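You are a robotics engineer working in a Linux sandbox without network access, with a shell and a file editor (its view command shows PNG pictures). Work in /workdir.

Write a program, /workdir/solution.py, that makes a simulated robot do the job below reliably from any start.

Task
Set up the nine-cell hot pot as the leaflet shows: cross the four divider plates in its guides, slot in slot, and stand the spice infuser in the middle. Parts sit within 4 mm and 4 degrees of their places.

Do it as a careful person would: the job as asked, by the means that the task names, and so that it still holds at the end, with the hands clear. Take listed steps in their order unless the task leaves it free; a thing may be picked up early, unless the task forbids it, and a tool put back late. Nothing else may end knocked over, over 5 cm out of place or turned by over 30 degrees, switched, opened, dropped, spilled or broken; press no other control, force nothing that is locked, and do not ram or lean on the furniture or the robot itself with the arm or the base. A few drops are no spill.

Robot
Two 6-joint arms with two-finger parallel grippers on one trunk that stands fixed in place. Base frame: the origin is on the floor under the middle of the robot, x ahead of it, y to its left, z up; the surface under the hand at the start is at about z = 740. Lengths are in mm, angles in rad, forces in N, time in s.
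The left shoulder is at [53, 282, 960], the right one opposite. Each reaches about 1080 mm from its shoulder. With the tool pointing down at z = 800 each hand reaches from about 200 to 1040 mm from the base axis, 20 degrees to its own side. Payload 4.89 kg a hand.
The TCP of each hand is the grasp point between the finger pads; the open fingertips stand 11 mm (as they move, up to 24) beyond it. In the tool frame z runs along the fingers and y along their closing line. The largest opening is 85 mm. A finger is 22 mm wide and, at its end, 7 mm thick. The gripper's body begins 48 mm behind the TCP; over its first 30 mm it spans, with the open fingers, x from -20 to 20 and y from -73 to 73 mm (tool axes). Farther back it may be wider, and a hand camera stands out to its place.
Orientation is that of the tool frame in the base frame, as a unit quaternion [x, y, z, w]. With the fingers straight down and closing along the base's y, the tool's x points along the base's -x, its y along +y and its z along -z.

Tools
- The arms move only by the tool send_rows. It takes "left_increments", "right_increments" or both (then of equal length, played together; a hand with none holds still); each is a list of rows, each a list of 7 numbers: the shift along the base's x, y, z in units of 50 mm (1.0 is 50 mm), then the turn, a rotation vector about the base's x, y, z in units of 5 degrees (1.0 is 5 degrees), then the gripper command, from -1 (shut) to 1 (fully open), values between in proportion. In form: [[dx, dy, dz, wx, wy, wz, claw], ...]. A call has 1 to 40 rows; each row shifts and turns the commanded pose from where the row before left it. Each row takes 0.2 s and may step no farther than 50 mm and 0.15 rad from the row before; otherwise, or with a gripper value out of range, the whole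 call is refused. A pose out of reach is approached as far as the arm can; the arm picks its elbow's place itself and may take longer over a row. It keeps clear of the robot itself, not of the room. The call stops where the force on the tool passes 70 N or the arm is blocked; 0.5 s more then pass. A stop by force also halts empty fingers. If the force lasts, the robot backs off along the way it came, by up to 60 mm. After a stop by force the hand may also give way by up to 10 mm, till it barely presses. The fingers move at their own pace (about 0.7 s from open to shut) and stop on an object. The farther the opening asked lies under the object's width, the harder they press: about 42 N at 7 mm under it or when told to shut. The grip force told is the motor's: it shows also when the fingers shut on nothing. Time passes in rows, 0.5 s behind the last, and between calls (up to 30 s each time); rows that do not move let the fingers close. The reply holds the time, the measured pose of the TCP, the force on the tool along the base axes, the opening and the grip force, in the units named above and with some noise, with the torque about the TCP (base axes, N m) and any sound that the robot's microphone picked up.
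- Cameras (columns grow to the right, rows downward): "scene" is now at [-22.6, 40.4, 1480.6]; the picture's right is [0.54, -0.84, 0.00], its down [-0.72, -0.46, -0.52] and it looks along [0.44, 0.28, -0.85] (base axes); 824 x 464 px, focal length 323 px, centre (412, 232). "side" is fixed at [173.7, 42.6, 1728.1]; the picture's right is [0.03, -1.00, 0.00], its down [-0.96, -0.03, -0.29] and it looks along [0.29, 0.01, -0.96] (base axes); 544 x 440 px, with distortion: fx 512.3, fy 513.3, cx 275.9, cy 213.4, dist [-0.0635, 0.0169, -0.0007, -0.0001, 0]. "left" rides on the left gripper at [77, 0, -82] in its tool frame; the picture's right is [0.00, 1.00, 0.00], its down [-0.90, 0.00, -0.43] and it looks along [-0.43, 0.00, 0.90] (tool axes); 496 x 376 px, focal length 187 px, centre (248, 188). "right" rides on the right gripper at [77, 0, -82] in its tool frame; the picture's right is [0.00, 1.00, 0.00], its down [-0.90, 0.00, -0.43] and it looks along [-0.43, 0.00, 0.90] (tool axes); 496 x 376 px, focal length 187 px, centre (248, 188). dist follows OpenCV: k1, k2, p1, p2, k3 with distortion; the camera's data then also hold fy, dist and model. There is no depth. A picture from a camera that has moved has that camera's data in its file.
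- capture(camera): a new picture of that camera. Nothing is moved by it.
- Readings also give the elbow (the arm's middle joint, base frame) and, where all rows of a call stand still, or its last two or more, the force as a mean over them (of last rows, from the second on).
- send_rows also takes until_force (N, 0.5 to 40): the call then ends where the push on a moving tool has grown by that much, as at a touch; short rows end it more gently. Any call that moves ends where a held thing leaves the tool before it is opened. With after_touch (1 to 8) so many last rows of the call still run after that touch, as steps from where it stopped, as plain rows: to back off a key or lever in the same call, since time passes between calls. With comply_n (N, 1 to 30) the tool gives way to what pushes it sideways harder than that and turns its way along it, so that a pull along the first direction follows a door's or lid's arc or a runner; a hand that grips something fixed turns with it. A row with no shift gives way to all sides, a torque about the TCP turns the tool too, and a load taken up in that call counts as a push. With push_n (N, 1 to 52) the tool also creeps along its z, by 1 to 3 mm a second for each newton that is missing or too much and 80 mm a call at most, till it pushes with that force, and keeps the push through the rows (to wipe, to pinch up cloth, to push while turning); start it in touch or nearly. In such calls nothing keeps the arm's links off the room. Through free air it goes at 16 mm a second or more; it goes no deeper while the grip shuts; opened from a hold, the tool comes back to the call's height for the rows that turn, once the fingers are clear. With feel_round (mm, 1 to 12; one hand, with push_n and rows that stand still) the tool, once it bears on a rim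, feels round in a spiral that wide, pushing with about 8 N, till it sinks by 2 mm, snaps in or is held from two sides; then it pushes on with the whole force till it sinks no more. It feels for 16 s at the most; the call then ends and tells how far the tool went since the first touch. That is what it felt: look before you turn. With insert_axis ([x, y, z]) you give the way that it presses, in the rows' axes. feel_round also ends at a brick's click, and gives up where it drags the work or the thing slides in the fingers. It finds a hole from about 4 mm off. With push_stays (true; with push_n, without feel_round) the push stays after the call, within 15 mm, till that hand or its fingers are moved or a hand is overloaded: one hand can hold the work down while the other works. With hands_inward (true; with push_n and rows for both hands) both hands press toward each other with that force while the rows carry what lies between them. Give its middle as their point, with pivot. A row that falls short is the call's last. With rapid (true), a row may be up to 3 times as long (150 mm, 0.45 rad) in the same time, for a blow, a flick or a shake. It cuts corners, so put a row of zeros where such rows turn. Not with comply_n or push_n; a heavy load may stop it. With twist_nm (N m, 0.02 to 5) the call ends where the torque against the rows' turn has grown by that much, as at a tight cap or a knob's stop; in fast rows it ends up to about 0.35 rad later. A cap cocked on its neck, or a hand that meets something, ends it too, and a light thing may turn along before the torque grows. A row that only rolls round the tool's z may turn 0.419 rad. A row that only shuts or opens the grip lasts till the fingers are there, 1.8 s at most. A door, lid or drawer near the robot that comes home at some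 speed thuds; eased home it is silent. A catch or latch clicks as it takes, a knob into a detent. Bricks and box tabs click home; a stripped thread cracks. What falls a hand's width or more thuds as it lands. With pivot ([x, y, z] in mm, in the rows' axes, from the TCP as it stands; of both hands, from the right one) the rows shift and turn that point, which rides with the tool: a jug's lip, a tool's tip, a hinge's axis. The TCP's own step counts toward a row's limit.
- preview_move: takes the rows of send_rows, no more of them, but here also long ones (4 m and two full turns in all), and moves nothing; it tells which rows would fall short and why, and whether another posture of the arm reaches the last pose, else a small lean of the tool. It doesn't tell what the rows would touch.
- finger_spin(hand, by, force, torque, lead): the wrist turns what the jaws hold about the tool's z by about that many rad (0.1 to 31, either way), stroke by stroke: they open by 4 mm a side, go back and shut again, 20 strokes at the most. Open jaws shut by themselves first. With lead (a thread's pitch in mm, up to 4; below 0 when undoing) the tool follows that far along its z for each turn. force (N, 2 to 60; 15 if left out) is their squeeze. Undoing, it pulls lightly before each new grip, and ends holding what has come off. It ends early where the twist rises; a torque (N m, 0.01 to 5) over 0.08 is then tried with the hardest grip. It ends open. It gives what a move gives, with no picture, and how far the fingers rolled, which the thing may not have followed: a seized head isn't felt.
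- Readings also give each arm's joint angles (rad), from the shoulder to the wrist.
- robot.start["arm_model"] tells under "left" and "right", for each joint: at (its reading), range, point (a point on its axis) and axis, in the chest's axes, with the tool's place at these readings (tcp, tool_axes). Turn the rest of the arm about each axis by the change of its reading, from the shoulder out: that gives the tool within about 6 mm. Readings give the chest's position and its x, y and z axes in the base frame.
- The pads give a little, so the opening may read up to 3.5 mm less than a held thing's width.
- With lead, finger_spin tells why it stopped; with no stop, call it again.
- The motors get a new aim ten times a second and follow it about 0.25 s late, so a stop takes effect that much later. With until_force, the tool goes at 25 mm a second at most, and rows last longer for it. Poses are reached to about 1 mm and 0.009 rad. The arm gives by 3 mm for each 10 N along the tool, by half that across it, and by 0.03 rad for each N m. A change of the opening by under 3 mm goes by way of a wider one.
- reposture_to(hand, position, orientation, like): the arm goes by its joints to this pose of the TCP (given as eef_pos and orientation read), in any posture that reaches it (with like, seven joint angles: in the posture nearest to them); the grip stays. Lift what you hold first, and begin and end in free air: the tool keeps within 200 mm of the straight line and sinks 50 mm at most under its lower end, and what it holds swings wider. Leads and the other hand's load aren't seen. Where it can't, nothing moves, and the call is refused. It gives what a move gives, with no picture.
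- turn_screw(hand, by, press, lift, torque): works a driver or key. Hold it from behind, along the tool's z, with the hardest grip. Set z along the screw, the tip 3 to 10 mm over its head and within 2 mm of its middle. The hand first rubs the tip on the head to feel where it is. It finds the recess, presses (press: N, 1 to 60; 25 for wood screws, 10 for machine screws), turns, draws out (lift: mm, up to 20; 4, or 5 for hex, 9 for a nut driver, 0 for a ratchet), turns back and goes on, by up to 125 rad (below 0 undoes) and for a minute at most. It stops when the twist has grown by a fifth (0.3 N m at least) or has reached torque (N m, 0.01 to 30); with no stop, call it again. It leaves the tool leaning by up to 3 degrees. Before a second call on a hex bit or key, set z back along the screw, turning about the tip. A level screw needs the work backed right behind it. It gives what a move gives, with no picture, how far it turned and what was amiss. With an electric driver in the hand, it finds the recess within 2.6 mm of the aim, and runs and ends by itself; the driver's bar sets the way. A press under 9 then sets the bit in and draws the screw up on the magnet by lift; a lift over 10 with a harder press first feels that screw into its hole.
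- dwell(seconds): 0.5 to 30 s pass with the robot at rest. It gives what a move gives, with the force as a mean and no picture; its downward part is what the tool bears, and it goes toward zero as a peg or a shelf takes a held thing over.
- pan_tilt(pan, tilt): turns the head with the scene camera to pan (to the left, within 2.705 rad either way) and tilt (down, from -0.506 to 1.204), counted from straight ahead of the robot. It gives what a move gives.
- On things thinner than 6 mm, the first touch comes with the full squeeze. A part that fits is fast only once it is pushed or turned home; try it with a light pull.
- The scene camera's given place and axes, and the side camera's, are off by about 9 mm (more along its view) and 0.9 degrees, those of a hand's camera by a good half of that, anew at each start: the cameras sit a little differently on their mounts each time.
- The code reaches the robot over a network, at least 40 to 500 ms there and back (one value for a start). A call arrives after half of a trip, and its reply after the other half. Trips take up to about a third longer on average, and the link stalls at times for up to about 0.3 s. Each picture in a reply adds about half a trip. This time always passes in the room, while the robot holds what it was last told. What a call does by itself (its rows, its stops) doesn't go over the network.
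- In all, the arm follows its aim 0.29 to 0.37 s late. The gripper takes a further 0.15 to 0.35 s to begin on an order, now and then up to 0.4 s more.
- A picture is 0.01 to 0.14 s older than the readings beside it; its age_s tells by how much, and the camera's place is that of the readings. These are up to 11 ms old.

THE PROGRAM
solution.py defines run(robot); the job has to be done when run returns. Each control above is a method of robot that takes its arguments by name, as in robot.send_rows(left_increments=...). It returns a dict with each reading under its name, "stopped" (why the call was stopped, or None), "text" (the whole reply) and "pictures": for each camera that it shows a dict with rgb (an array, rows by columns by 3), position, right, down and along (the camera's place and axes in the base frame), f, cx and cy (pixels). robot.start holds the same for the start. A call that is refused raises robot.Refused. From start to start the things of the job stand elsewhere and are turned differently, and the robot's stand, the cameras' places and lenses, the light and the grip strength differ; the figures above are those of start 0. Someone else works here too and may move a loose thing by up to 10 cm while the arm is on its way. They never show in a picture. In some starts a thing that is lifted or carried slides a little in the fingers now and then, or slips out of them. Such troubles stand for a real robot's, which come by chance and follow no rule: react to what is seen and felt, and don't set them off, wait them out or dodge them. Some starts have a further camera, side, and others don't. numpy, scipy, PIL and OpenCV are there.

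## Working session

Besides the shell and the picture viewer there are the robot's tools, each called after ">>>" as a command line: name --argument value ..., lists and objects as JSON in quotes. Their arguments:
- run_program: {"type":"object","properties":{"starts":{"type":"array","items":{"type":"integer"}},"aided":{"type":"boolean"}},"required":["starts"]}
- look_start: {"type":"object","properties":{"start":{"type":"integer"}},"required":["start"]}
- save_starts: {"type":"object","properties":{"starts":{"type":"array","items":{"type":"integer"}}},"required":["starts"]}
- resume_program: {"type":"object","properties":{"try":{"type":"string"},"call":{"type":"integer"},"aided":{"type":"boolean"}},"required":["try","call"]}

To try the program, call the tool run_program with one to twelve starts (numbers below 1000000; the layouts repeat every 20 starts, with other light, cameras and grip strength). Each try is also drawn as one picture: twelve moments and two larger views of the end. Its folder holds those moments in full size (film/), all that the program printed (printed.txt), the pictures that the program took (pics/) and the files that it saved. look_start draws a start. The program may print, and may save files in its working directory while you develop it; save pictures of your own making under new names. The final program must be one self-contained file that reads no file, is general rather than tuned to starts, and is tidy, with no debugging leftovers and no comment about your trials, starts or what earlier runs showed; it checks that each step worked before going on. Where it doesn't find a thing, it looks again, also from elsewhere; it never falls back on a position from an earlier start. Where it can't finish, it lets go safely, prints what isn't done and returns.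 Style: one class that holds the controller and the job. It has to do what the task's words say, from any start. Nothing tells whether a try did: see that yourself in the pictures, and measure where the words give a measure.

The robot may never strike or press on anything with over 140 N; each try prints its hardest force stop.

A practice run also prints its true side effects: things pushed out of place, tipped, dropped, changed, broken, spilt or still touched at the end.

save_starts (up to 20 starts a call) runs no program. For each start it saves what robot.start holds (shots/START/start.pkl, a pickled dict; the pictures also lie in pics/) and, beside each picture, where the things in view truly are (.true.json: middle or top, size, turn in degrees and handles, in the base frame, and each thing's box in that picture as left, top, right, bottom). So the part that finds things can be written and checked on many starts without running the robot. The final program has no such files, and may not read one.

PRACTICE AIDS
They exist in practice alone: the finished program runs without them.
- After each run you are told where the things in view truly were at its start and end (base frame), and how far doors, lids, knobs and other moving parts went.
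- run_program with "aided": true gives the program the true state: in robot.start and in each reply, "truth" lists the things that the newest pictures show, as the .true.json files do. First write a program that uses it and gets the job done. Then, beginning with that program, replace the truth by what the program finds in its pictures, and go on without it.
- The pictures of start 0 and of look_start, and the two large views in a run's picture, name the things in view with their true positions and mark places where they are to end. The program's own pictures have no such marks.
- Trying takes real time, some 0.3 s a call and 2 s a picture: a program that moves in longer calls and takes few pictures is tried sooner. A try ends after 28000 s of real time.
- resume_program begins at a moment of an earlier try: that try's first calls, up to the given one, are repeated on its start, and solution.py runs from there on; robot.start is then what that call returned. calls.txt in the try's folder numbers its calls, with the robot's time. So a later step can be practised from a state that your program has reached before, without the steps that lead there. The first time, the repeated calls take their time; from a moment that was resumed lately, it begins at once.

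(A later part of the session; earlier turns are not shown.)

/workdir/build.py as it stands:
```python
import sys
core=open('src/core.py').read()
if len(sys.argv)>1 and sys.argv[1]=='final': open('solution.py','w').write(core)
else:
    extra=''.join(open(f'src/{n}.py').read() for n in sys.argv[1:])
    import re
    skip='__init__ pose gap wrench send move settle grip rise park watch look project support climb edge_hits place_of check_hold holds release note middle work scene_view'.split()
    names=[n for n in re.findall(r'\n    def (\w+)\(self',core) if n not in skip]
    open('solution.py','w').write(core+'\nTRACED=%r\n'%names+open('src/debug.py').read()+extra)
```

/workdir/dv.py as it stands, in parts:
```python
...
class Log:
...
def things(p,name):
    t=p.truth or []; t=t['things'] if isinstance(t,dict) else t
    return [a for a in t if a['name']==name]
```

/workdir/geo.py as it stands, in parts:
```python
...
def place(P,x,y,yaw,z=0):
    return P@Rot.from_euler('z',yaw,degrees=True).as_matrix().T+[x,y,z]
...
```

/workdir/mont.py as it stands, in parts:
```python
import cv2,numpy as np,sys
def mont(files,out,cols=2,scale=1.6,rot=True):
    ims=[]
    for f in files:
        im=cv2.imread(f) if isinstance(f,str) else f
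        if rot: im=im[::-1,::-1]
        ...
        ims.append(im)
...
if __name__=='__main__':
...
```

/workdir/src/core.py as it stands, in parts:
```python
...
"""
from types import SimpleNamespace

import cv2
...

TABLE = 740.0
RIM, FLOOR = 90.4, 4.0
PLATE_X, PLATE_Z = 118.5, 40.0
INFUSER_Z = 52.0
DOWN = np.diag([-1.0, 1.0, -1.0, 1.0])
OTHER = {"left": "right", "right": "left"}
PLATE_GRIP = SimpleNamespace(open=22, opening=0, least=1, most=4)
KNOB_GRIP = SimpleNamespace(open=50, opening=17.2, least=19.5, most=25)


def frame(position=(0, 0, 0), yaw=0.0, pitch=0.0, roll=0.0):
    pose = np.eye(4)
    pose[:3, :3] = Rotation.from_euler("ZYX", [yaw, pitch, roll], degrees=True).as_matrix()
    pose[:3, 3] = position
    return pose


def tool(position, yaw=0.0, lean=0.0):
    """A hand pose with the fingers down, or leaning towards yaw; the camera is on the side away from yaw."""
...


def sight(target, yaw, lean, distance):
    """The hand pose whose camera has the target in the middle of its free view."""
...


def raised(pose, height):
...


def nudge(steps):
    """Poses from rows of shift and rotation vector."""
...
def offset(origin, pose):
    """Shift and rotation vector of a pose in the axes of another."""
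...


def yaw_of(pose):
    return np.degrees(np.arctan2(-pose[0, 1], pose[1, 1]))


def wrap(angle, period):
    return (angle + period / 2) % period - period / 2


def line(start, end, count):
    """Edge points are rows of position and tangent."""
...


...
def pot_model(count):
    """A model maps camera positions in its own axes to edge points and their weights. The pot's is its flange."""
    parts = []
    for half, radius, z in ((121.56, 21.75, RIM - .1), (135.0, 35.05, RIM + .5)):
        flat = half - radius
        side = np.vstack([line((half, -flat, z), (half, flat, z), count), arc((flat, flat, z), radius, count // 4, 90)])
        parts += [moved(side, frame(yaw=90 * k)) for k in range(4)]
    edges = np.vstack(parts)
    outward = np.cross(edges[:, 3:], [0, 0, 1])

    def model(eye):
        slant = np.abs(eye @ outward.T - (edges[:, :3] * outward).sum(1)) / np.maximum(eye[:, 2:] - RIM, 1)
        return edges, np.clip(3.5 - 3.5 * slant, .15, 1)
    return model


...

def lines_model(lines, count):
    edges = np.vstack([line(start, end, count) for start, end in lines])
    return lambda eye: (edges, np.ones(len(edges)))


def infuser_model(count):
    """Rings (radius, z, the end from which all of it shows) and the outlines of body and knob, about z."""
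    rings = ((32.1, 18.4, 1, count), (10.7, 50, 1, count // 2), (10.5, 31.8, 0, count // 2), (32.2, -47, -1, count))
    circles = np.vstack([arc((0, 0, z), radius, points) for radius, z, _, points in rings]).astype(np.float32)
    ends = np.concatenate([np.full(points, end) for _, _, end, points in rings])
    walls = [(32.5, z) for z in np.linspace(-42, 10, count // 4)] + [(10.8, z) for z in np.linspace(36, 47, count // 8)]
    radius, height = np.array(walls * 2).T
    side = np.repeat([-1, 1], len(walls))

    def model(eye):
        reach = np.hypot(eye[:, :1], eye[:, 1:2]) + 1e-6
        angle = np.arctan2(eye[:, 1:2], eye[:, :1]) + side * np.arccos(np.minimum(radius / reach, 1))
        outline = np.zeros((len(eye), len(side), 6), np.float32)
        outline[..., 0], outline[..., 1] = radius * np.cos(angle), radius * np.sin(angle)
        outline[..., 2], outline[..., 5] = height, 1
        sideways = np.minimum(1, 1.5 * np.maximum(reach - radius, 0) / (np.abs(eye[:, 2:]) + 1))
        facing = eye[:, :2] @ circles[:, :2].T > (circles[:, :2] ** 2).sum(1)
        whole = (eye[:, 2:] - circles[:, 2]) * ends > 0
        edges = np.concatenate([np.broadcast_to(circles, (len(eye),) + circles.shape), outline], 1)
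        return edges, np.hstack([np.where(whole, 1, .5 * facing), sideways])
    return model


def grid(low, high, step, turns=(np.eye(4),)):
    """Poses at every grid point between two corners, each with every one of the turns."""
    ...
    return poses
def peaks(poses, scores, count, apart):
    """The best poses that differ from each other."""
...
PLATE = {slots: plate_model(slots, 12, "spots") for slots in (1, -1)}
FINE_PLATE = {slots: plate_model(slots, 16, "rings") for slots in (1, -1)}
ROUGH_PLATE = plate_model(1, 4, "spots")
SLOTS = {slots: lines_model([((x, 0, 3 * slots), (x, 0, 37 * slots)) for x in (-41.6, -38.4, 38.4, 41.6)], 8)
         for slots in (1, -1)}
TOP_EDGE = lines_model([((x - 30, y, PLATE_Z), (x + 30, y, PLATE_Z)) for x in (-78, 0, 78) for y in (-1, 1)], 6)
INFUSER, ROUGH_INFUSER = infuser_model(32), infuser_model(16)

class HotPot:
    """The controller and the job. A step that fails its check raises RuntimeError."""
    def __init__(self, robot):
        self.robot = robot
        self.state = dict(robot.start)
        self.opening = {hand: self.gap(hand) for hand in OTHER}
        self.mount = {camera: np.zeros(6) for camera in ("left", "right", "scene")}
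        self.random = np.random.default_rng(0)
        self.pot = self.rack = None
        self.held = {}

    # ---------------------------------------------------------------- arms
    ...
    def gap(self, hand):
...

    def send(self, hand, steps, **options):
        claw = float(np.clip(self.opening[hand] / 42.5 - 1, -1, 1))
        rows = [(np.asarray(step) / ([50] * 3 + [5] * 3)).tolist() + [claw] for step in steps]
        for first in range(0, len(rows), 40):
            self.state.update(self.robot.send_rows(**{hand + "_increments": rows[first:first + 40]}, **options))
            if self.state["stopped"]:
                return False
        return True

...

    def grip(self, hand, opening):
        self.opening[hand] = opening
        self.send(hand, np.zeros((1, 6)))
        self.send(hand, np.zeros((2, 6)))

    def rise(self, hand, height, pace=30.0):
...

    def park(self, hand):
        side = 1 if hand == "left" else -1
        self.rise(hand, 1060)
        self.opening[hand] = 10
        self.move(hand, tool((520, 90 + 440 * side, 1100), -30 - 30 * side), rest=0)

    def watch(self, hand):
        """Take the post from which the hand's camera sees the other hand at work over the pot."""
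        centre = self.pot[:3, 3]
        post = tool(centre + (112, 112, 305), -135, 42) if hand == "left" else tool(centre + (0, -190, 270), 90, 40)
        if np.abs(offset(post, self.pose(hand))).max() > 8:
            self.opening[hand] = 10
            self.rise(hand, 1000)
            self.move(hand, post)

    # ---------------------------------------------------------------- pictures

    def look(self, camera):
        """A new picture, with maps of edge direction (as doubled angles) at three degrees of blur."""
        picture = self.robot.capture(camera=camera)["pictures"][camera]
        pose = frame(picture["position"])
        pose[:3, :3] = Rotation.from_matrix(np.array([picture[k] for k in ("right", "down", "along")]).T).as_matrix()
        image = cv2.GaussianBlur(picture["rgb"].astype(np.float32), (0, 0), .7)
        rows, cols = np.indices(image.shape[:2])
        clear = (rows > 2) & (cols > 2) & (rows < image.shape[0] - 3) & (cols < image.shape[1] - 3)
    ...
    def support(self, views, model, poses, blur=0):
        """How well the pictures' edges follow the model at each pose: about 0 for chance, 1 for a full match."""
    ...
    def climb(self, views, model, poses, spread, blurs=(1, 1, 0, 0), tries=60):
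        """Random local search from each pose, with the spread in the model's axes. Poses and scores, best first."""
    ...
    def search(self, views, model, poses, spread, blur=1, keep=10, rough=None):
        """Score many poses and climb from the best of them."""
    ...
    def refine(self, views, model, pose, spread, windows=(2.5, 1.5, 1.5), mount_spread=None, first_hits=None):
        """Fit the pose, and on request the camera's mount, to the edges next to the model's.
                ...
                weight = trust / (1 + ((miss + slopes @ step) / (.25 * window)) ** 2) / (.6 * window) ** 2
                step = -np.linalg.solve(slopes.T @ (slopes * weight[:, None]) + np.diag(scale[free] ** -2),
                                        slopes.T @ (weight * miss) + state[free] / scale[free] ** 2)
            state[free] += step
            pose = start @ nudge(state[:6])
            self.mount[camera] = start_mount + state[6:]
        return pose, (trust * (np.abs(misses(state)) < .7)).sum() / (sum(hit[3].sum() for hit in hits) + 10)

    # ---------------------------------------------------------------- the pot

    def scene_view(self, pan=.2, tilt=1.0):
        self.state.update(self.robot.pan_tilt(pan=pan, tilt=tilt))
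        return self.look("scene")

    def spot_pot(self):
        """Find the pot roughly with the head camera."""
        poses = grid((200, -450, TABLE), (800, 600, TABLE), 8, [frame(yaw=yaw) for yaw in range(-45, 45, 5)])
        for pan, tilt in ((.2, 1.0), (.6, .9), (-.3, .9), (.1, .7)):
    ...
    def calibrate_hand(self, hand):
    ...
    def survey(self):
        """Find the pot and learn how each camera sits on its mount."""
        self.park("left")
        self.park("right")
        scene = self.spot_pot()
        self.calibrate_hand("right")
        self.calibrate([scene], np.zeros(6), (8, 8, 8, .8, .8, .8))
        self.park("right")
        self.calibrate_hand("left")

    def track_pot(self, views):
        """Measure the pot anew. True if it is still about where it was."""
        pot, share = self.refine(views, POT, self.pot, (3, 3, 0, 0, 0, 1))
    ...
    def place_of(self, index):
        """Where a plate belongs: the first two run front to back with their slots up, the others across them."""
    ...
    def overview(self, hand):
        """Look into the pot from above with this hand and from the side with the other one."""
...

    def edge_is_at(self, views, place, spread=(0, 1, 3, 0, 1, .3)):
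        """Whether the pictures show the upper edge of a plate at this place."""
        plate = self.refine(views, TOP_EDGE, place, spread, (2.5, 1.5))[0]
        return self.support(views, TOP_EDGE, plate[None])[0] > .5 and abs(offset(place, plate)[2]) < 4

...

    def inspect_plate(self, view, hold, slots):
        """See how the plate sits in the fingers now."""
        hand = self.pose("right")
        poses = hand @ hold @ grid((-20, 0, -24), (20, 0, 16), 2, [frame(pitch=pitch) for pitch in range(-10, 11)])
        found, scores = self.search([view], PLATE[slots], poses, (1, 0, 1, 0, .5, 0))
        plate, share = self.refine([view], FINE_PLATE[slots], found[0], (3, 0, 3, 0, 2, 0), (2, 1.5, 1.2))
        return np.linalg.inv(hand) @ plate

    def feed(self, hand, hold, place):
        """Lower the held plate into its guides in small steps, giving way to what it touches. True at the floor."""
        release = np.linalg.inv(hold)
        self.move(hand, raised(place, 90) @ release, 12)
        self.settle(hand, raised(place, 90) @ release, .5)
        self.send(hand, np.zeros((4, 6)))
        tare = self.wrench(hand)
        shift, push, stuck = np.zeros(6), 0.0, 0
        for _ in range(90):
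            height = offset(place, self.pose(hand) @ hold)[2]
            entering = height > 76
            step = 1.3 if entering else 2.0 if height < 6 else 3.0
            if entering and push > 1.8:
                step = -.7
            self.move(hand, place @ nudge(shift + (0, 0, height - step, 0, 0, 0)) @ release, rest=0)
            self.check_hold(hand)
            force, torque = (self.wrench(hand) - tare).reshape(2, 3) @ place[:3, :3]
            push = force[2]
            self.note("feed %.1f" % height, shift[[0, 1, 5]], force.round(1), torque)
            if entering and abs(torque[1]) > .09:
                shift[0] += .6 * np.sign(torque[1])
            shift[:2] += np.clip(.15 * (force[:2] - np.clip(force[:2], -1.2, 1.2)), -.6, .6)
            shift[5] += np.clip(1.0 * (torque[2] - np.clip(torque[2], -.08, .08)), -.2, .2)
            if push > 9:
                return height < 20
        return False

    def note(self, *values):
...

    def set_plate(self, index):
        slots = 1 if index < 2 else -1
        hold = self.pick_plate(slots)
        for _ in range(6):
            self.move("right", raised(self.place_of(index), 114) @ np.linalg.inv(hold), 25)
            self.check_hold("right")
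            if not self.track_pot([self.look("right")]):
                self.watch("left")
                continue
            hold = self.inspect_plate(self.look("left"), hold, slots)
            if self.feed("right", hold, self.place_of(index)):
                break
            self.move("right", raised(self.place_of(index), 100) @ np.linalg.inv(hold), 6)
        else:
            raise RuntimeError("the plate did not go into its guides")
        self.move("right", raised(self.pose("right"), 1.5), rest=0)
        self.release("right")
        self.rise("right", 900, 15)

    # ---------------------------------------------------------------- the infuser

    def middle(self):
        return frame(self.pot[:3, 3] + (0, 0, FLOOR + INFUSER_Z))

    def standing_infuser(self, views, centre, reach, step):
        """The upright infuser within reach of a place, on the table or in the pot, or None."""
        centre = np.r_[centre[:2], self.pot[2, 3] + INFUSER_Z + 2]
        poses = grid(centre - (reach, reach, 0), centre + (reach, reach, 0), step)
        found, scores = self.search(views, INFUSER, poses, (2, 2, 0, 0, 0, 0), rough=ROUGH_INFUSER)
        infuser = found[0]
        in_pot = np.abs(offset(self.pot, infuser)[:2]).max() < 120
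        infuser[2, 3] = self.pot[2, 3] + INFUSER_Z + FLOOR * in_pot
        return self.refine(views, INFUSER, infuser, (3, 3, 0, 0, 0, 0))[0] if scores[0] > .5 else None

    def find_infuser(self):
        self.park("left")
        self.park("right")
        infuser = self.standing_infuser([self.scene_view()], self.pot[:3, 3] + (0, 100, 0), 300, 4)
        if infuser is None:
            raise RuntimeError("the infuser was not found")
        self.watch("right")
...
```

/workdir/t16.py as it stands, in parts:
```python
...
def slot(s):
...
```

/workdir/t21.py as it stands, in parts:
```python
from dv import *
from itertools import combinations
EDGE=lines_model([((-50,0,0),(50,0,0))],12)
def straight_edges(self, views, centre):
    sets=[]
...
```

```bash
cd /workdir && python - <<'E'
s=open('src/core_v1.txt').read()
def rep(a,b):
    global s
    assert s.count(a)==1,(s.count(a),a)
    s=s.replace(a,b)
def span(a,b,new):
    global s
    i=s.index(a); j=s.index(b,i) if b else len(s)
    s=s[:i]+new+s[j:]
rep("from types import SimpleNamespace\n","from itertools import combinations\nfrom types import SimpleNamespace\n")
span("TABLE = 740.0","def frame(",'''TABLE = 740.0
RIM, FLOOR, FLANGE = 90.4, 4.0, 135.0
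PLATE_X, PLATE_Z = 118.5, 40.0
INFUSER_R, INFUSER_Z = 33.0, 52.0
FINGERTIP = 24.0
DOWN = np.diag([-1.0, 1.0, -1.0, 1.0])
OTHER = {"left": "right", "right": "left"}
PLATES = ["plate 1", "plate 2", "plate 3", "plate 4"]

# Finger openings: on the way in, asked for while holding, and the range that shows the part is there.
PLATE_GRIP = SimpleNamespace(open=22, shut=0, least=1, most=4)
LIGHT_KNOB_GRIP = SimpleNamespace(open=44, shut=17.2, least=19.5, most=25)
FIRM_KNOB_GRIP = SimpleNamespace(open=44, shut=13, least=18, most=25)
BODY_GRIP = SimpleNamespace(open=85, shut=55, least=60, most=69)


''')
rep('''    return np.degrees(np.arctan2(-pose[0, 1], pose[1, 1]))


def wrap(angle, period):
    return (angle + period / 2) % period - period / 2
''','''    """The turn about the vertical, counted within the range that the wrists have."""
    return 25 + wrap(np.degrees(np.arctan2(-pose[0, 1], pose[1, 1])) - 25, 360)


def tilt_of(pose):
    return np.degrees(np.arccos(min(abs(pose[2, 2]), 1)))


def wrap(angle, period):
    return (angle + period / 2) % period - period / 2


def path(start, goal, pace, turn=7.5, ease=False):
    """Steps of shift and rotation vector along the straight way, each within pace and turn."""
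    spin = yaw_of(goal) - yaw_of(start)
    tilt = Rotation.from_matrix(frame(yaw=-spin)[:3, :3] @ goal[:3, :3] @ start[:3, :3].T).as_rotvec()
    shift = goal[:3, 3] - start[:3, 3]
    count = int(max(np.linalg.norm(shift) / pace, (abs(spin) + np.degrees(np.linalg.norm(tilt))) / turn))
    share = np.linspace(0, 1, count + 2)
    if ease and count > 1:
        share = np.cumsum(np.r_[0, .3, .7, np.ones(count), .7, .3]) / (count + 2)
    turns = Rotation.from_euler("z", share[:, None] * spin, degrees=True) * Rotation.from_rotvec(np.outer(share, tilt))
    return np.c_[np.outer(np.diff(share), shift), (turns[1:] * turns[:-1].inv()).as_rotvec(degrees=True)]


def hand_shape(opening):
    """Points that fill the space of gripper, wrist and camera, in the tool frame."""
    finger, tip = opening / 2, FINGERTIP - 12 * (opening / 85) ** 2
    z = np.arange(tip, -250, -6)[:, None]
    half_x = np.interp(-z, (40, 48, 80, 110), (11, 22, 40, 50))
    half_y = np.interp(-z, (-tip, 0, 25, 48, 80, 110), (finger + 8, finger + 10, finger + 28, 70, 73, 50))
    x, y = np.mgrid[-1:1:7j, -1:1:9j].reshape(2, -1)
    camera = np.mgrid[40:101:10, -24:25:12, -110:-59:10].reshape(3, -1)
    return np.hstack([np.reshape(np.broadcast_arrays(x * half_x, y * half_y, z), (3, -1)), camera]).T
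''')
rep("(135.0, 35.05, RIM + .5)","(FLANGE, 35.05, RIM + .5)")
span("def lines_model(","def infuser_model(",'''def lines_model(lines, count, face_on=False):
    """Straight edges; with face_on they count only in views that show the x-z plane well."""
    edges = np.vstack([line(start, end, count) for start, end in lines])

    def model(eye):
        face = np.abs(eye[:, 1:2]) / np.linalg.norm(eye, axis=1, keepdims=True)
        return edges, np.ones(len(edges)) * (np.clip(4 * face - .8, 0, 1) if face_on else 1)
    return model


''')
rep("for x in (-41.6, -38.4, 38.4, 41.6)], 8)","for x in (-41.6, -38.4, 38.4, 41.6)], 8, True)")
rep("INFUSER, ROUGH_INFUSER = ","STRAIGHT_EDGE = lines_model([((-50, 0, 0), (50, 0, 0))], 12)\nINFUSER, ROUGH_INFUSER = ")
rep('''        self.pot = self.rack = None
        self.held = {}
''','''        self.pot = self.rack = self.stand = None
        self.surveyed = False
        self.held = {}
        self.fed, self.pressed = set(), set()
        self.missing = PLATES + ["the infuser"]
''')
span("    def send(self","    def grip(self",'''    def rows(self, hand, steps):
        claw = float(np.clip(self.opening[hand] / 42.5 - 1, -1, 1))
        return {hand + "_increments": [(step / ([50] * 3 + [5] * 3)).tolist() + [claw] for step in steps]}

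    def send(self, hand, steps, **options):
        for first in range(0, len(steps), 40):
            self.state.update(self.robot.send_rows(**self.rows(hand, steps[first:first + 40]), **options))
            if self.state["stopped"]:
                return False
        return True

    def move(self, hand, goal, pace=45.0, rest=2):
        """Go straight to the goal at no more than pace mm a row."""
        if not self.send(hand, np.vstack([path(self.pose(hand), goal, pace, ease=True), np.zeros((rest, 6))])):
            raise RuntimeError(f"the {hand} arm stopped: {self.state['stopped']}")

    def touches(self, hand, goal, pace, force):
        """Feel the way to the goal. True if a touch of that force ended the move."""
        return not self.send(hand, path(self.pose(hand), goal, pace), until_force=force)

    def settle(self, hand, goal, within=.7):
        for _ in range(4):
            miss = np.abs(offset(goal, self.pose(hand)))
            if miss[:3].max() < within and miss[3:].max() < .4:
                return
            self.move(hand, goal, rest=1)
        if miss.max() > 3:
            raise RuntimeError(f"the {hand} hand did not arrive")

    def reaches(self, hand, *goals):
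        poses = (self.pose(hand),) + goals
        steps = np.vstack([path(start, goal, 200, 45) for start, goal in zip(poses, goals)])
        return "every row is in reach" in self.robot.preview_move(**self.rows(hand, steps))["text"]

    def is_clear(self, pose, opening):
        """Whether a hand at this pose keeps off the table and the pot's wall."""
        local = np.linalg.inv(self.pot) @ pose
        points = hand_shape(opening) @ local[:3, :3].T + local[:3, 3]
        wall = (np.abs(np.abs(points[:, :2]).max(1) - FLANGE + 8) < 14) & (points[:, 2] < RIM + 4)
        return points[:, 2].min() > 3 and not wall.any()

''')
span("    def park(self","    def watch(self",'''    def withdraw(self, hand):
        """Back out along the fingers and up."""
        if self.pose(hand)[2, 3] < 890:
            self.move(hand, self.pose(hand) @ frame((0, 0, -45)), 15, rest=0)
        self.rise(hand, 960)

    def park(self, hand):
        side = 1 if hand == "left" else -1
        self.rise(hand, 1060)
        self.opening[hand] = 10
        self.move(hand, tool((520, 90 + 440 * side, 1100), -30 - 30 * side), rest=0)

''')
rep('''    # ---------------------------------------------------------------- pictures
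''','''    # ---------------------------------------------------------------- holding

    def take(self, hand, thing, grasp, grip, slack):
        """Run in along the fingers and shut them; a touch within slack of the grasp is near enough.

        Returns the thing's pose in the hand."""
        self.move(hand, grasp @ frame((0, 0, -42)))
        if self.touches(hand, grasp, 5, 6):
            short = -offset(grasp, self.pose(hand))[2]
            if short > slack:
                raise RuntimeError("the fingers met something on their way in")
            grasp = grasp @ frame((0, 0, -short - 2))
        self.settle(hand, grasp)
        hold = np.linalg.inv(grasp) @ thing
        self.held[hand] = SimpleNamespace(source=grasp, grip=grip)
        self.grip(hand, grip.shut)
        self.check_hold(hand)
        return hold

    def holds(self, hand):
        return hand in self.held and self.held[hand].grip.least < self.gap(hand) < self.held[hand].grip.most

    def check_hold(self, hand):
        if not self.holds(hand):
            raise RuntimeError(f"the {hand} hand does not hold the part")

    def put_back(self, hand):
        """Lower what the hand still holds to where it was taken."""
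        self.send(hand, np.zeros((2, 6)))
        if self.holds(hand):
            source = self.held[hand].source
            if np.linalg.norm((source - self.pose(hand))[:2, 3]) > 10:
                self.rise(hand, self.pot[2, 3] + RIM + 126, 10)
                self.move(hand, raised(source, self.pose(hand)[2, 3] - source[2, 3]), 25)
            self.touches(hand, raised(source, -3), 4, 5)

    def let_go(self, hand):
        if hand in self.held:
            self.grip(hand, self.held.pop(hand).grip.open)
        self.withdraw(hand)

    # ---------------------------------------------------------------- pictures
''')
rep('''    # ---------------------------------------------------------------- the pot
''','''    def straight_edges(self, views, centre, reach):
        """Poses with their x along the edges that pairs of views may have in common."""
        sights = []
        for view in views:
            finder = cv2.createLineSegmentDetector(cv2.LSD_REFINE_STD, 1.0, .6, 1.0)
            ends = finder.detect(view.image.mean(2).astype(np.uint8))[0].reshape(-1, 2, 2)
            cols, rows = ends.mean(1).astype(int).T
            ends = ends[(np.linalg.norm(ends[:, 0] - ends[:, 1], axis=1) > 18) & view.clear[rows, cols]]
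            eye = view.pose @ nudge(self.mount[view.camera])
            rays = np.dstack([(ends - view.centre) / view.focal, np.ones(ends.shape[:2])]) @ eye[:3, :3].T
            sights.append((eye[:3, 3], rays))
        ends = []
        for (eye, rays), (other_eye, other_rays) in combinations(sights, 2):
            planes = np.cross(other_rays[:, 0], other_rays[:, 1])
            depths = planes @ (other_eye - eye) / (rays @ planes.T + 1e-12)
            ends.append(np.swapaxes(eye + depths[..., None] * rays[:, :, None], 1, 2).reshape(-1, 2, 3))
        ends = np.vstack(ends)
        ends = ends[(np.abs(ends - centre) < reach).all((1, 2))]
        edges = []
        for start, end in ends:
            x, y, z = (end - start) * np.sign(end[0] - start[0])
            if 35 < np.hypot(x, y) < 250 and abs(z) < np.hypot(x, y):
                edges.append(frame((start + end) / 2, *np.degrees([np.arctan2(y, x), -np.arctan2(z, np.hypot(x, y))])))
        return np.array(edges + [frame(centre)])

    # ---------------------------------------------------------------- the pot
''')
rep('''        self.calibrate_hand("left")

''','''        self.calibrate_hand("left")
        self.surveyed = True

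''')
span("    def edge_is_at(","    def inspect_plate(",'''    def edge_is_at(self, views, place, spread):
        """Whether the pictures show the upper edge of a plate at this place."""
        plate = self.refine(views, TOP_EDGE, place, spread, (2.5, 1.5))[0]
        return self.support(views, TOP_EDGE, plate[None])[0] > .5 and abs(offset(place, plate)[2]) < 3.5

    def press_home(self, index):
        """Press on a plate's upper edge with shut fingers. True if it is then felt at its proper height."""
        edge = self.place_of(index) @ frame((0, 0, PLATE_Z + FINGERTIP), 90 if index < 2 else -90) @ DOWN
        self.watch("left")
        self.opening["right"] = 0
        self.move("right", raised(edge, 90))
        felt = self.touches("right", raised(edge, -8), 3, 12) and abs(offset(edge, self.pose("right"))[2]) < 3
        self.withdraw("right")
        return felt

    def is_seated(self, views, index):
        """Go by the pictures; where they leave doubt about a plate that was fed in, go by touch."""
        if self.edge_is_at(views, self.place_of(index), (0, 1, 3, 0, 1, .3)):
            return True
        if index in self.fed:
            self.fed.remove(index)
            if self.press_home(index):
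                self.pressed.add(index)
        return index in self.pressed

    def loose_plates(self, views, centre, slots):
        """The plates outside the guides that have their slots up (1) or down (-1), the clearest first."""
        edges = self.straight_edges(views, np.r_[centre[:2], self.pot[2, 3] + 75], (280, 280, 85))
        edges = peaks(edges, self.support(views, STRAIGHT_EDGE, edges), 80, 6)
        around = [frame((x, 0, 0), roll=roll) @ frame((0, 0, -PLATE_Z)) for x in range(-96, 97, 6) for roll in range(0, 360, 6)]
        poses = (edges[:, None] @ np.array(around)).reshape(-1, 4, 4)
        poses = peaks(poses, self.support(views, ROUGH_PLATE, poses, 1), 150, 7)
        poses = np.array([pose @ frame(roll=180 * (pose[2, 2] < 0)) for pose in poses])
        poses = self.climb(views, ROUGH_PLATE, poses, (2.5, 1.5, 1, 1.5, .7, .7), (1, 0), 30)[0]
        poses, scores = self.climb(views, PLATE[slots], poses[:60], (2.5, 1.5, 1.5, 1.5, .5, .5), (1, 0, 0, 0), 50)
        plates = []
        for pose in peaks(poses, scores, 12, 6):
            plate, share = self.refine(views, FINE_PLATE[slots], pose, (2, 2, 1.5, 2, 1, 1))
            score, right_way, wrong_way = (self.support(views, model, plate[None])[0]
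                                           for model in (PLATE[slots], SLOTS[slots], SLOTS[-slots]))
            seated = any(np.linalg.norm(offset(self.place_of(index), plate)[:3]) < 6 for index in range(4))
            if score > .45 and share > .45 and right_way > wrong_way + .12 and not seated:
                self.note("plate", plate, score, share, right_way, wrong_way)
                plates.append((score, plate))
        return [plate for _, plate in sorted(plates, key=lambda found: -found[0])]

    def find_plate(self, slots):
        """Look at the holder from ever more sides, then into the pot, for a plate whose upper edge can be pinched."""
        beside = self.pot @ frame((0, -240, 52))
        for spot in (beside if self.rack is None else self.rack, raised(self.pot, 52)):
            views = []
            for turn, lean in ((0, 3), (-75, 32), (-40, 20), (75, 32)):
                self.move("right", sight(spot[:3, 3], yaw_of(spot) + turn, lean, 285))
                views.append(self.look("right"))
                for plate in self.loose_plates(views, spot[:3, 3], slots) if len(views) > 1 else []:
                    if tilt_of(plate) < 55 and self.is_clear(plate @ PINCH, PLATE_GRIP.open):
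                        return plate, views
            self.park("left")
        raise RuntimeError("no plate that can be taken was found")

    def pick_plate(self, slots):
        """Pinch a loose plate at the middle of its upper edge and lift it clear. Returns its pose in the hand."""
        self.opening["right"] = PLATE_GRIP.open
        plate, views = self.find_plate(slots)
        self.move("right", plate @ PINCH @ frame((20, 0, -67)))
        near = self.look("right")
        if not self.edge_is_at([near], plate, (0, 1, 1, 0, .5, .3)):
            raise RuntimeError("the plate is no longer where it was seen")
        plate = self.refine(views + [near], FINE_PLATE[slots], plate, (2, 2, 1.5, 1.5, 1, 1))[0]
        if tilt_of(plate) < 7:
            # In its holder a plate leans a little; it is drawn out upright, over the middle of its slot.
            plate = frame((plate @ (0, 0, -28, 1))[:3] + (0, 0, 28), yaw_of(plate))
            if np.abs(offset(self.pot, plate)[:2]).max() > FLANGE:
                self.rack = plate
        hold = self.take("right", plate, plate @ PINCH, PLATE_GRIP, 24)
        self.move("right", self.pose("right") @ frame((0, 0, -35)), 8, rest=0)
        hand = self.pose("right")
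        self.move("right", tool((*hand[:2, 3], self.pot[2, 3] + RIM + 68 + hold[2, 3]), yaw_of(hand)), 18, rest=0)
        return hold

''')
rep("OTHER = {","PINCH = np.array([[-1.0, 0, 0, 0], [0, 1, 0, 0], [0, 0, -1, PLATE_Z - 12], [0, 0, 0, 1]])\nOTHER = {")
rep("        shift, push, stuck = np.zeros(6), 0.0, 0\n","        shift, push = np.zeros(6), 0.0\n")
span("    def set_plate(",None,'''    def set_plate(self, index):
        slots = 1 if index < 2 else -1
        self.watch("left")
        hold = self.pick_plate(slots)
        for _ in range(6):
            self.watch("left")
            self.move("right", raised(self.place_of(index), 114) @ np.linalg.inv(hold), 25)
            self.check_hold("right")
            if not self.track_pot([self.look("right")]):
                continue
            hold = self.inspect_plate(self.look("left"), hold, slots)
            self.fed.add(index)
            if self.feed("right", hold, self.place_of(index)):
                break
            self.move("right", raised(self.place_of(index), 100) @ np.linalg.inv(hold), 6)
        else:
            raise RuntimeError("the plate did not go into its guides")
        self.move("right", raised(self.pose("right"), 1.5), rest=0)
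        self.let_go("right")

    # ---------------------------------------------------------------- the infuser

    def middle(self):
        return frame(self.pot[:3, 3] + (0, 0, FLOOR + INFUSER_Z))

    def standing_infuser(self, views, centre, reach, step=4):
        """The upright infuser within reach of a place, on the table or in the pot, or None."""
        centre = np.r_[centre[:2], self.pot[2, 3] + INFUSER_Z + 2]
        poses = grid(centre - (reach, reach, 0), centre + (reach, reach, 0), step)
        found, scores = self.search(views, INFUSER, poses, (2, 2, 0, 0, 0, 0), rough=ROUGH_INFUSER)
        infuser = found[0]
        in_pot = np.abs(offset(self.pot, infuser)[:2]).max() < FLANGE
        infuser[2, 3] = self.pot[2, 3] + INFUSER_Z + FLOOR * in_pot
        return self.refine(views, INFUSER, infuser, (3, 3, 0, 0, 0, 0))[0] if scores[0] > .52 else None

    def tipped_infuser(self, views, poses):
        """The infuser, lying or leaning, near one of the poses, or None."""
        found, scores = self.search(views, INFUSER, poses, (2, 3, 3, 5, 3, 0), 2, 40, ROUGH_INFUSER)
        found, scores = self.climb(views, INFUSER, found[:6], (1, 1.5, 1.5, 2.5, 2, 0), (1, 0, 0))
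        return self.refine(views, INFUSER, found[0], (1, 3, 3, 4, 2, 0))[0] if scores[0] > .5 else None

    def tipped_poses(self, on_pot):
        """The ways in which a fallen infuser can rest: on the grid in the pot, or on the table around it."""
        if on_pot:
            turns = [frame(yaw=yaw, pitch=pitch) for yaw in range(0, 360, 20) for pitch in range(15, 100, 20)]
            return self.pot @ grid((-112, -112, 64), (112, 112, 120), 8, turns)
        poses = grid((-270, -330, INFUSER_R), (270, 360, INFUSER_R), 6, [frame(yaw=yaw, pitch=90) for yaw in range(0, 360, 15)])
        return self.pot @ poses[np.abs(poses[:, :2, 3]).max(1) > FLANGE + 10]

    def find_infuser(self):
        """Look with the head, then with the left hand: where the head saw it, and else all round the pot."""
        self.park("left")
        self.park("right")
        guess = self.standing_infuser([self.scene_view()], self.pot[:3, 3] + (0, 100, 0), 300)
        if guess is not None:
            self.move("left", sight(guess[:3, 3], 0, 0, 260))
            infuser = self.standing_infuser([self.look("left")], guess[:3, 3], 130, 3)
            if infuser is not None:
                return infuser
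        for aside in (220, 0, -200):
            spot = np.maximum(self.pot[:3, 3] + (0, aside, 50), (420, -np.inf, 0))
            views = []
            for yaw, lean in ((-90, 20), (0, 0), (90, 20)):
                self.move("left", sight(spot, yaw, lean, 300))
                views.append(self.look("left"))
            infuser = self.standing_infuser(views, spot, 280)
            if infuser is None:
                infuser = self.tipped_infuser(views, self.tipped_poses(aside == 0))
            if infuser is not None:
                return infuser
        raise RuntimeError("the infuser was not found")

    def plan_grasp(self, infuser):
        """The most upright way to take the infuser that is clear and within reach: spin about it, grasp, grip."""
        ways = [(BODY_GRIP, tool((0, 0, 4), 0, lean)) for lean in (-90, -70)]
        for lean in (0, -20, 20, -45, 45, -70, 70, -90):
            height = 26 + FINGERTIP * np.cos(np.radians(lean)) + 15 * abs(np.sin(np.radians(lean)))
            ways.append((FIRM_KNOB_GRIP if tilt_of(infuser) > 20 else LIGHT_KNOB_GRIP, tool((0, 0, height), 0, lean)))
        options = []
        for grip, grasp in ways:
            for spin in range(-180, 180, 15):
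                pose = infuser @ frame(yaw=spin) @ grasp
                cost = tilt_of(pose) + abs(yaw_of(pose)) / 20 + 25 * (grip is BODY_GRIP)
                if pose[2, 2] < -.5 and self.is_clear(pose, grip.open):
                    options.append((cost, frame(yaw=spin), grasp, grip))
        for _, spin, grasp, grip in sorted(options, key=lambda option: option[0])[:50]:
            start = infuser @ spin @ grasp @ frame((0, 0, -47))
            if self.reaches("left", raised(start, 980 - start[2, 3]), start, infuser @ spin @ grasp):
                return spin, grasp, grip
        raise RuntimeError("the infuser cannot be reached")

    def pick_infuser(self, infuser):
        """Take the infuser after a last look from close by. Returns its pose in the hand."""
        spin, grasp, grip = self.plan_grasp(infuser)
        self.opening["left"] = grip.open
        start = infuser @ spin @ grasp @ frame((0, 0, -47))
        self.move("left", raised(start, 980 - start[2, 3]), rest=0)
        self.move("left", start, 25)
        views = [self.look("left")]
        if tilt_of(infuser) < 1:
            infuser = self.standing_infuser(views, infuser[:3, 3], 6, 2)
        else:
            infuser = self.tipped_infuser(views, infuser @ grid((0, -6, -6), (0, 6, 6), 3))
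        if infuser is None:
            raise RuntimeError("the infuser is no longer where it was seen")
        return self.take("left", infuser @ spin, infuser @ spin @ grasp, grip, 4)

    def lift_infuser(self, hold):
        """Lift it above the rim, first drawing it away from the pot where the flange overhangs it."""
        infuser = self.pose("left") @ hold
        local = offset(self.pot, infuser)[:2]
        side = np.abs(local).argmax()
        room = FLANGE + INFUSER_R + 8 + 25 * (tilt_of(infuser) > 20) - abs(local[side])
        if abs(local[side]) > FLANGE:
            away = frame(self.pot[:3, side] * np.sign(local[side]) * max(room, 0))
            if room > 0:
                self.move("left", raised(away @ self.pose("left"), 5), 8)
            if self.stand is None or tilt_of(infuser) < 5:
                self.stand = frame((*(away @ infuser)[:2, 3], self.pot[2, 3] + INFUSER_Z))
        self.move("left", raised(self.pose("left"), self.pot[2, 3] + RIM + 76 + 30 * (tilt_of(infuser) > 5) - infuser[2, 3]), 18, rest=0)

    def stand_infuser(self, hold):
        """Turn the infuser upright, the hand coming from the free side, and stand it where it stood before."""
        stand = self.pot @ frame((0, 210, INFUSER_Z)) if self.stand is None else self.stand
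        goal = frame(stand[:3, 3], 55 if hold[0, 2] > 0 else -125) @ np.linalg.inv(hold)
        self.move("left", tool((max(stand[0, 3], 420), stand[1, 3], 1010), yaw_of(goal)), 25)
        self.move("left", raised(goal, 130), 25)
        self.check_hold("left")
        self.move("left", raised(goal, 25), 15)
        if not self.touches("left", raised(goal, -15), 2, 4):
            raise RuntimeError("the infuser did not come to stand")
        self.let_go("left")
        self.move("left", tool((max(stand[0, 3], 420), stand[1, 3], 1010), yaw_of(goal)))

    def enter_cell(self, hold):
        """Carry the infuser over the middle cell, see how it sits in the fingers, and lower it in."""
        for _ in range(3):
            self.move("left", raised(self.middle(), 108) @ np.linalg.inv(hold), 25)
            self.check_hold("left")
            self.watch("right")
            views = [self.look("left"), self.look("right")]
            if self.track_pot(views[:1]):
                break
        poses = self.pose("left") @ hold @ grid((-9, 0, -15), (9, 0, 6), 3, [frame(pitch=a) for a in range(-12, 13, 2)])
        held = self.search(views, INFUSER, poses, (1.5, 0, 1.5, 0, 1, 0))[0][0]
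        hold = np.linalg.inv(self.pose("left")) @ self.refine(views, INFUSER, held, (3, 0, 3, 0, 2, 0))[0]
        self.move("left", raised(self.middle(), 88) @ np.linalg.inv(hold), 12)
        self.settle("left", raised(self.middle(), 88) @ np.linalg.inv(hold))
        self.touches("left", raised(self.middle(), 16) @ np.linalg.inv(hold), 5, 4)
        if offset(self.middle(), self.pose("left") @ hold)[2] > 25:
            raise RuntimeError("the infuser did not enter the middle cell")
        return hold

    def set_infuser(self, in_cell):
        """Stand the infuser in the middle; from within that cell it is only lifted a little."""
        hold = self.pick_infuser(self.find_infuser() if in_cell is None else in_cell)
        if in_cell is None:
            self.lift_infuser(hold)
            if tilt_of(hold) > 30:
                return self.stand_infuser(hold)
            hold = self.enter_cell(hold)
        else:
            self.move("left", raised(self.pose("left"), 6), 4)
        height = offset(self.middle(), self.pose("left") @ hold)[2]
        self.settle("left", raised(self.middle(), height) @ np.linalg.inv(hold), .5)
        self.touches("left", raised(self.middle(), -8) @ np.linalg.inv(hold), 1.5, 3)
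        self.check_hold("left")
        self.let_go("left")

    # ---------------------------------------------------------------- the job

    def next_step(self):
        """See what is still missing and do the first of it."""
        if not self.surveyed:
            self.survey()
        plates_done = self.missing[0] not in PLATES
        views = self.overview("left" if plates_done else "right")
        infuser = self.standing_infuser(views, self.pot[:3, 3], 12, 2)
        centred = infuser is not None and np.linalg.norm(offset(self.middle(), infuser)[:2]) < 2.2
        if centred or not plates_done:
            plates = [name for index, name in enumerate(PLATES) if not self.is_seated(views, index)]
            self.missing = plates + ["the infuser"] * (not centred)
        if self.missing == ["the infuser"]:
            self.set_infuser(infuser)
        elif self.missing:
            self.set_plate(PLATES.index(self.missing[0]))

    def attempt(self, step, *arguments):
        try:
            step(*arguments)
        except (RuntimeError, self.robot.Refused) as setback:
            self.note("SETBACK", setback)
            return False
        return True

    def work(self):
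        setbacks = 0
        for _ in range(20):
            if not self.attempt(self.next_step):
                setbacks += 1
                for hand in OTHER:
                    self.attempt(self.put_back, hand)
                    self.attempt(self.let_go, hand)
            if not self.missing or setbacks > 6:
                break
        for hand in OTHER:
            self.attempt(self.park, hand)
        print("Not done: " + ", ".join(self.missing) if self.missing else "The hot pot is set up.")


def run(robot):
    HotPot(robot).work()
''')
open('src/core.py','w').write(s)
s=open('build.py').read()
s=s.replace("check_hold holds release note","check_hold holds rows is_clear withdraw attempt let_go put_back straight_edges tipped_poses note"); open('build.py','w').write(s)
E
python build.py && python -c "import solution" && wc -l src/core.py && cat > t27.py <<'E'
from dv import *
from multiprocessing import Pool
import sys
def one(run):
    L=Log(run); J=L.job; ps=[p for p in L.pics if p.tag.endswith('find_plate')]; txt=[]
    for a,b in zip(ps[::2],ps[1::2]):
        J.mount={k:v.copy() for k,v in a.mount.items()}; J.pot=a.pot
        views=[L.view(a),L.view(b)]
        T=[t for t in things(a,'divider plate') if t['centre'][2]!=784]
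        if not T: continue
        want=1 if any(t['tilt']<90 for t in T) else -1
        got=[]; J.note=lambda *a:got.append(a[1:]); t0=time.time()
        out=J.loose_plates(views,views[0].pose[:3,3],want)
        C=np.array([t['centre'] for t in T])
        if not out: txt.append('MISS'); continue
        g=max(got,key=lambda g:g[1]); d=np.linalg.norm(C-out[0][:3,3],axis=1); k=d.argmin()
        txt.append('%.2f,%.2f,%.2f e%.0f'%(g[1],g[2],g[3]-g[4],d[k])+(' WRONG' if d[k]>4.5 or (T[k]['tilt']<90)!=(want>0) else ''))
    return run+' '+' | '.join(txt)+' %.0fs'%(time.time()-t0)
if __name__=='__main__':
    cv2.setNumThreads(1)
    with Pool(2) as P:
        for t in P.imap(one,[r[5:] for r in sorted(glob.glob('runs/009*')+glob.glob('runs/012*'))]): print(t,flush=True)
E
OMP_NUM_THREADS=1 OPENBLAS_NUM_THREADS=1 python t27.py
```

```text
940 src/core.py
009_start1 0.46,0.47,0.85 e5 WRONG | 0.60,0.56,0.79 e2 | 0.58,0.53,0.80 e1 | 0.56,0.57,0.59 e2 | 0.61,0.56,0.74 e0 | 0.50,0.52,0.81 e3 | 0.64,0.52,0.28 e2 2s
009_start10 MISS | 0.56,0.61,0.79 e3 | 0.56,0.64,0.21 e2 | 0.67,0.68,0.54 e1 2s
009_start12 MISS | 0.69,0.72,0.92 e2 | 0.53,0.73,0.86 e2 | 0.64,0.69,0.36 e1 3s
009_start16 0.57,0.67,0.93 e2 | 0.68,0.67,0.93 e2 | 0.59,0.69,0.87 e2 | 0.53,0.67,0.51 e2 3s
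009_start17 0.54,0.65,0.99 e2 | 0.48,0.54,0.67 e3 | 0.61,0.57,0.55 e2 | MISS | 0.72,0.65,0.60 e1 3s
009_start18 MISS | 0.58,0.65,0.95 e2 | 0.64,0.70,0.65 e2 | 0.70,0.70,0.54 e1 3s
009_start19 0.54,0.57,0.70 e1 | 0.57,0.56,0.73 e2 | 0.54,0.59,0.62 e1 | 0.65,0.62,0.43 e1 2s
009_start20 0.56,0.70,0.90 e1 | 0.56,0.65,0.88 e2 | 0.56,0.69,0.81 e3 | 0.61,0.67,0.60 e1 3s
009_start21 MISS | 0.65,0.59,0.79 e2 | 0.57,0.61,0.90 e1 | 0.57,0.62,0.72 e3 | 0.68,0.62,0.87 e2 | 0.55,0.58,0.41 e2 | 0.62,0.59,0.39 e1 2s
009_start22 0.52,0.73,0.87 e1 | 0.55,0.69,0.71 e2 | 0.53,0.68,0.50 e2 | 0.69,0.71,0.61 e1 3s
009_start5 0.54,0.74,1.04 e2 | 0.73,0.69,0.90 e2 | 0.60,0.70,0.69 e2 | 0.64,0.71,0.44 e1 3s
009_start9 0.57,0.68,0.91 e1 | 0.49,0.60,0.59 e2 | 0.49,0.62,0.22 e1 | 0.68,0.70,0.54 e2 3s
012_start23 0.60,0.73,0.97 e2 | 0.59,0.64,0.64 e2 | 0.49,0.64,0.50 e2 | 0.70,0.72,0.86 e1 3s
012_start24 0.48,0.72,0.80 e1 | 0.56,0.68,0.88 e2 | 0.57,0.68,0.55 e2 | 0.64,0.68,0.34 e1 2s
012_start25 0.59,0.73,1.11 e1 | 0.60,0.60,0.69 e2 | 0.59,0.69,0.72 e2 | 0.65,0.68,0.53 e2 2s
012_start26 0.54,0.74,0.66 e1 | 0.65,0.71,0.74 e2 | 0.62,0.76,0.72 e2 | 0.66,0.70,0.43 e1 3s
012_start27 0.59,0.52,0.80 e1 | 0.62,0.54,0.79 e2 | 0.57,0.51,0.67 e2 | 0.62,0.54,0.58 e1 3s
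012_start28 MISS | 0.67,0.71,0.76 e2 | 0.64,0.71,0.79 e2 | 0.62,0.65,0.24 e1 2s
012_start29 0.66,0.55,0.90 e3 | 0.71,0.58,0.89 e3 | 0.55,0.57,0.61 e3 | 0.62,0.53,0.33 e1 3s
012_start30 0.48,0.70,0.95 e1 | 0.64,0.68,0.93 e2 | 0.49,0.66,0.71 e2 | 0.61,0.64,0.34 e2 2s
012_start31 MISS | 0.56,0.53,0.69 e3 | 0.54,0.54,0.74 e3 | 0.65,0.54,0.53 e1 2s
012_start32 MISS | 0.69,0.69,0.83 e2 | 0.64,0.73,0.87 e3 | 0.62,0.70,0.37 e2 2s
012_start33 MISS | 0.71,0.75,0.99 e2 | 0.64,0.72,0.87 e2 | 0.67,0.71,0.51 e2 3s
012_start34 0.50,0.49,0.92 e4 | 0.71,0.71,0.82 e2 | 0.63,0.71,0.76 e2 | 0.64,0.68,0.39 e2 2s
```

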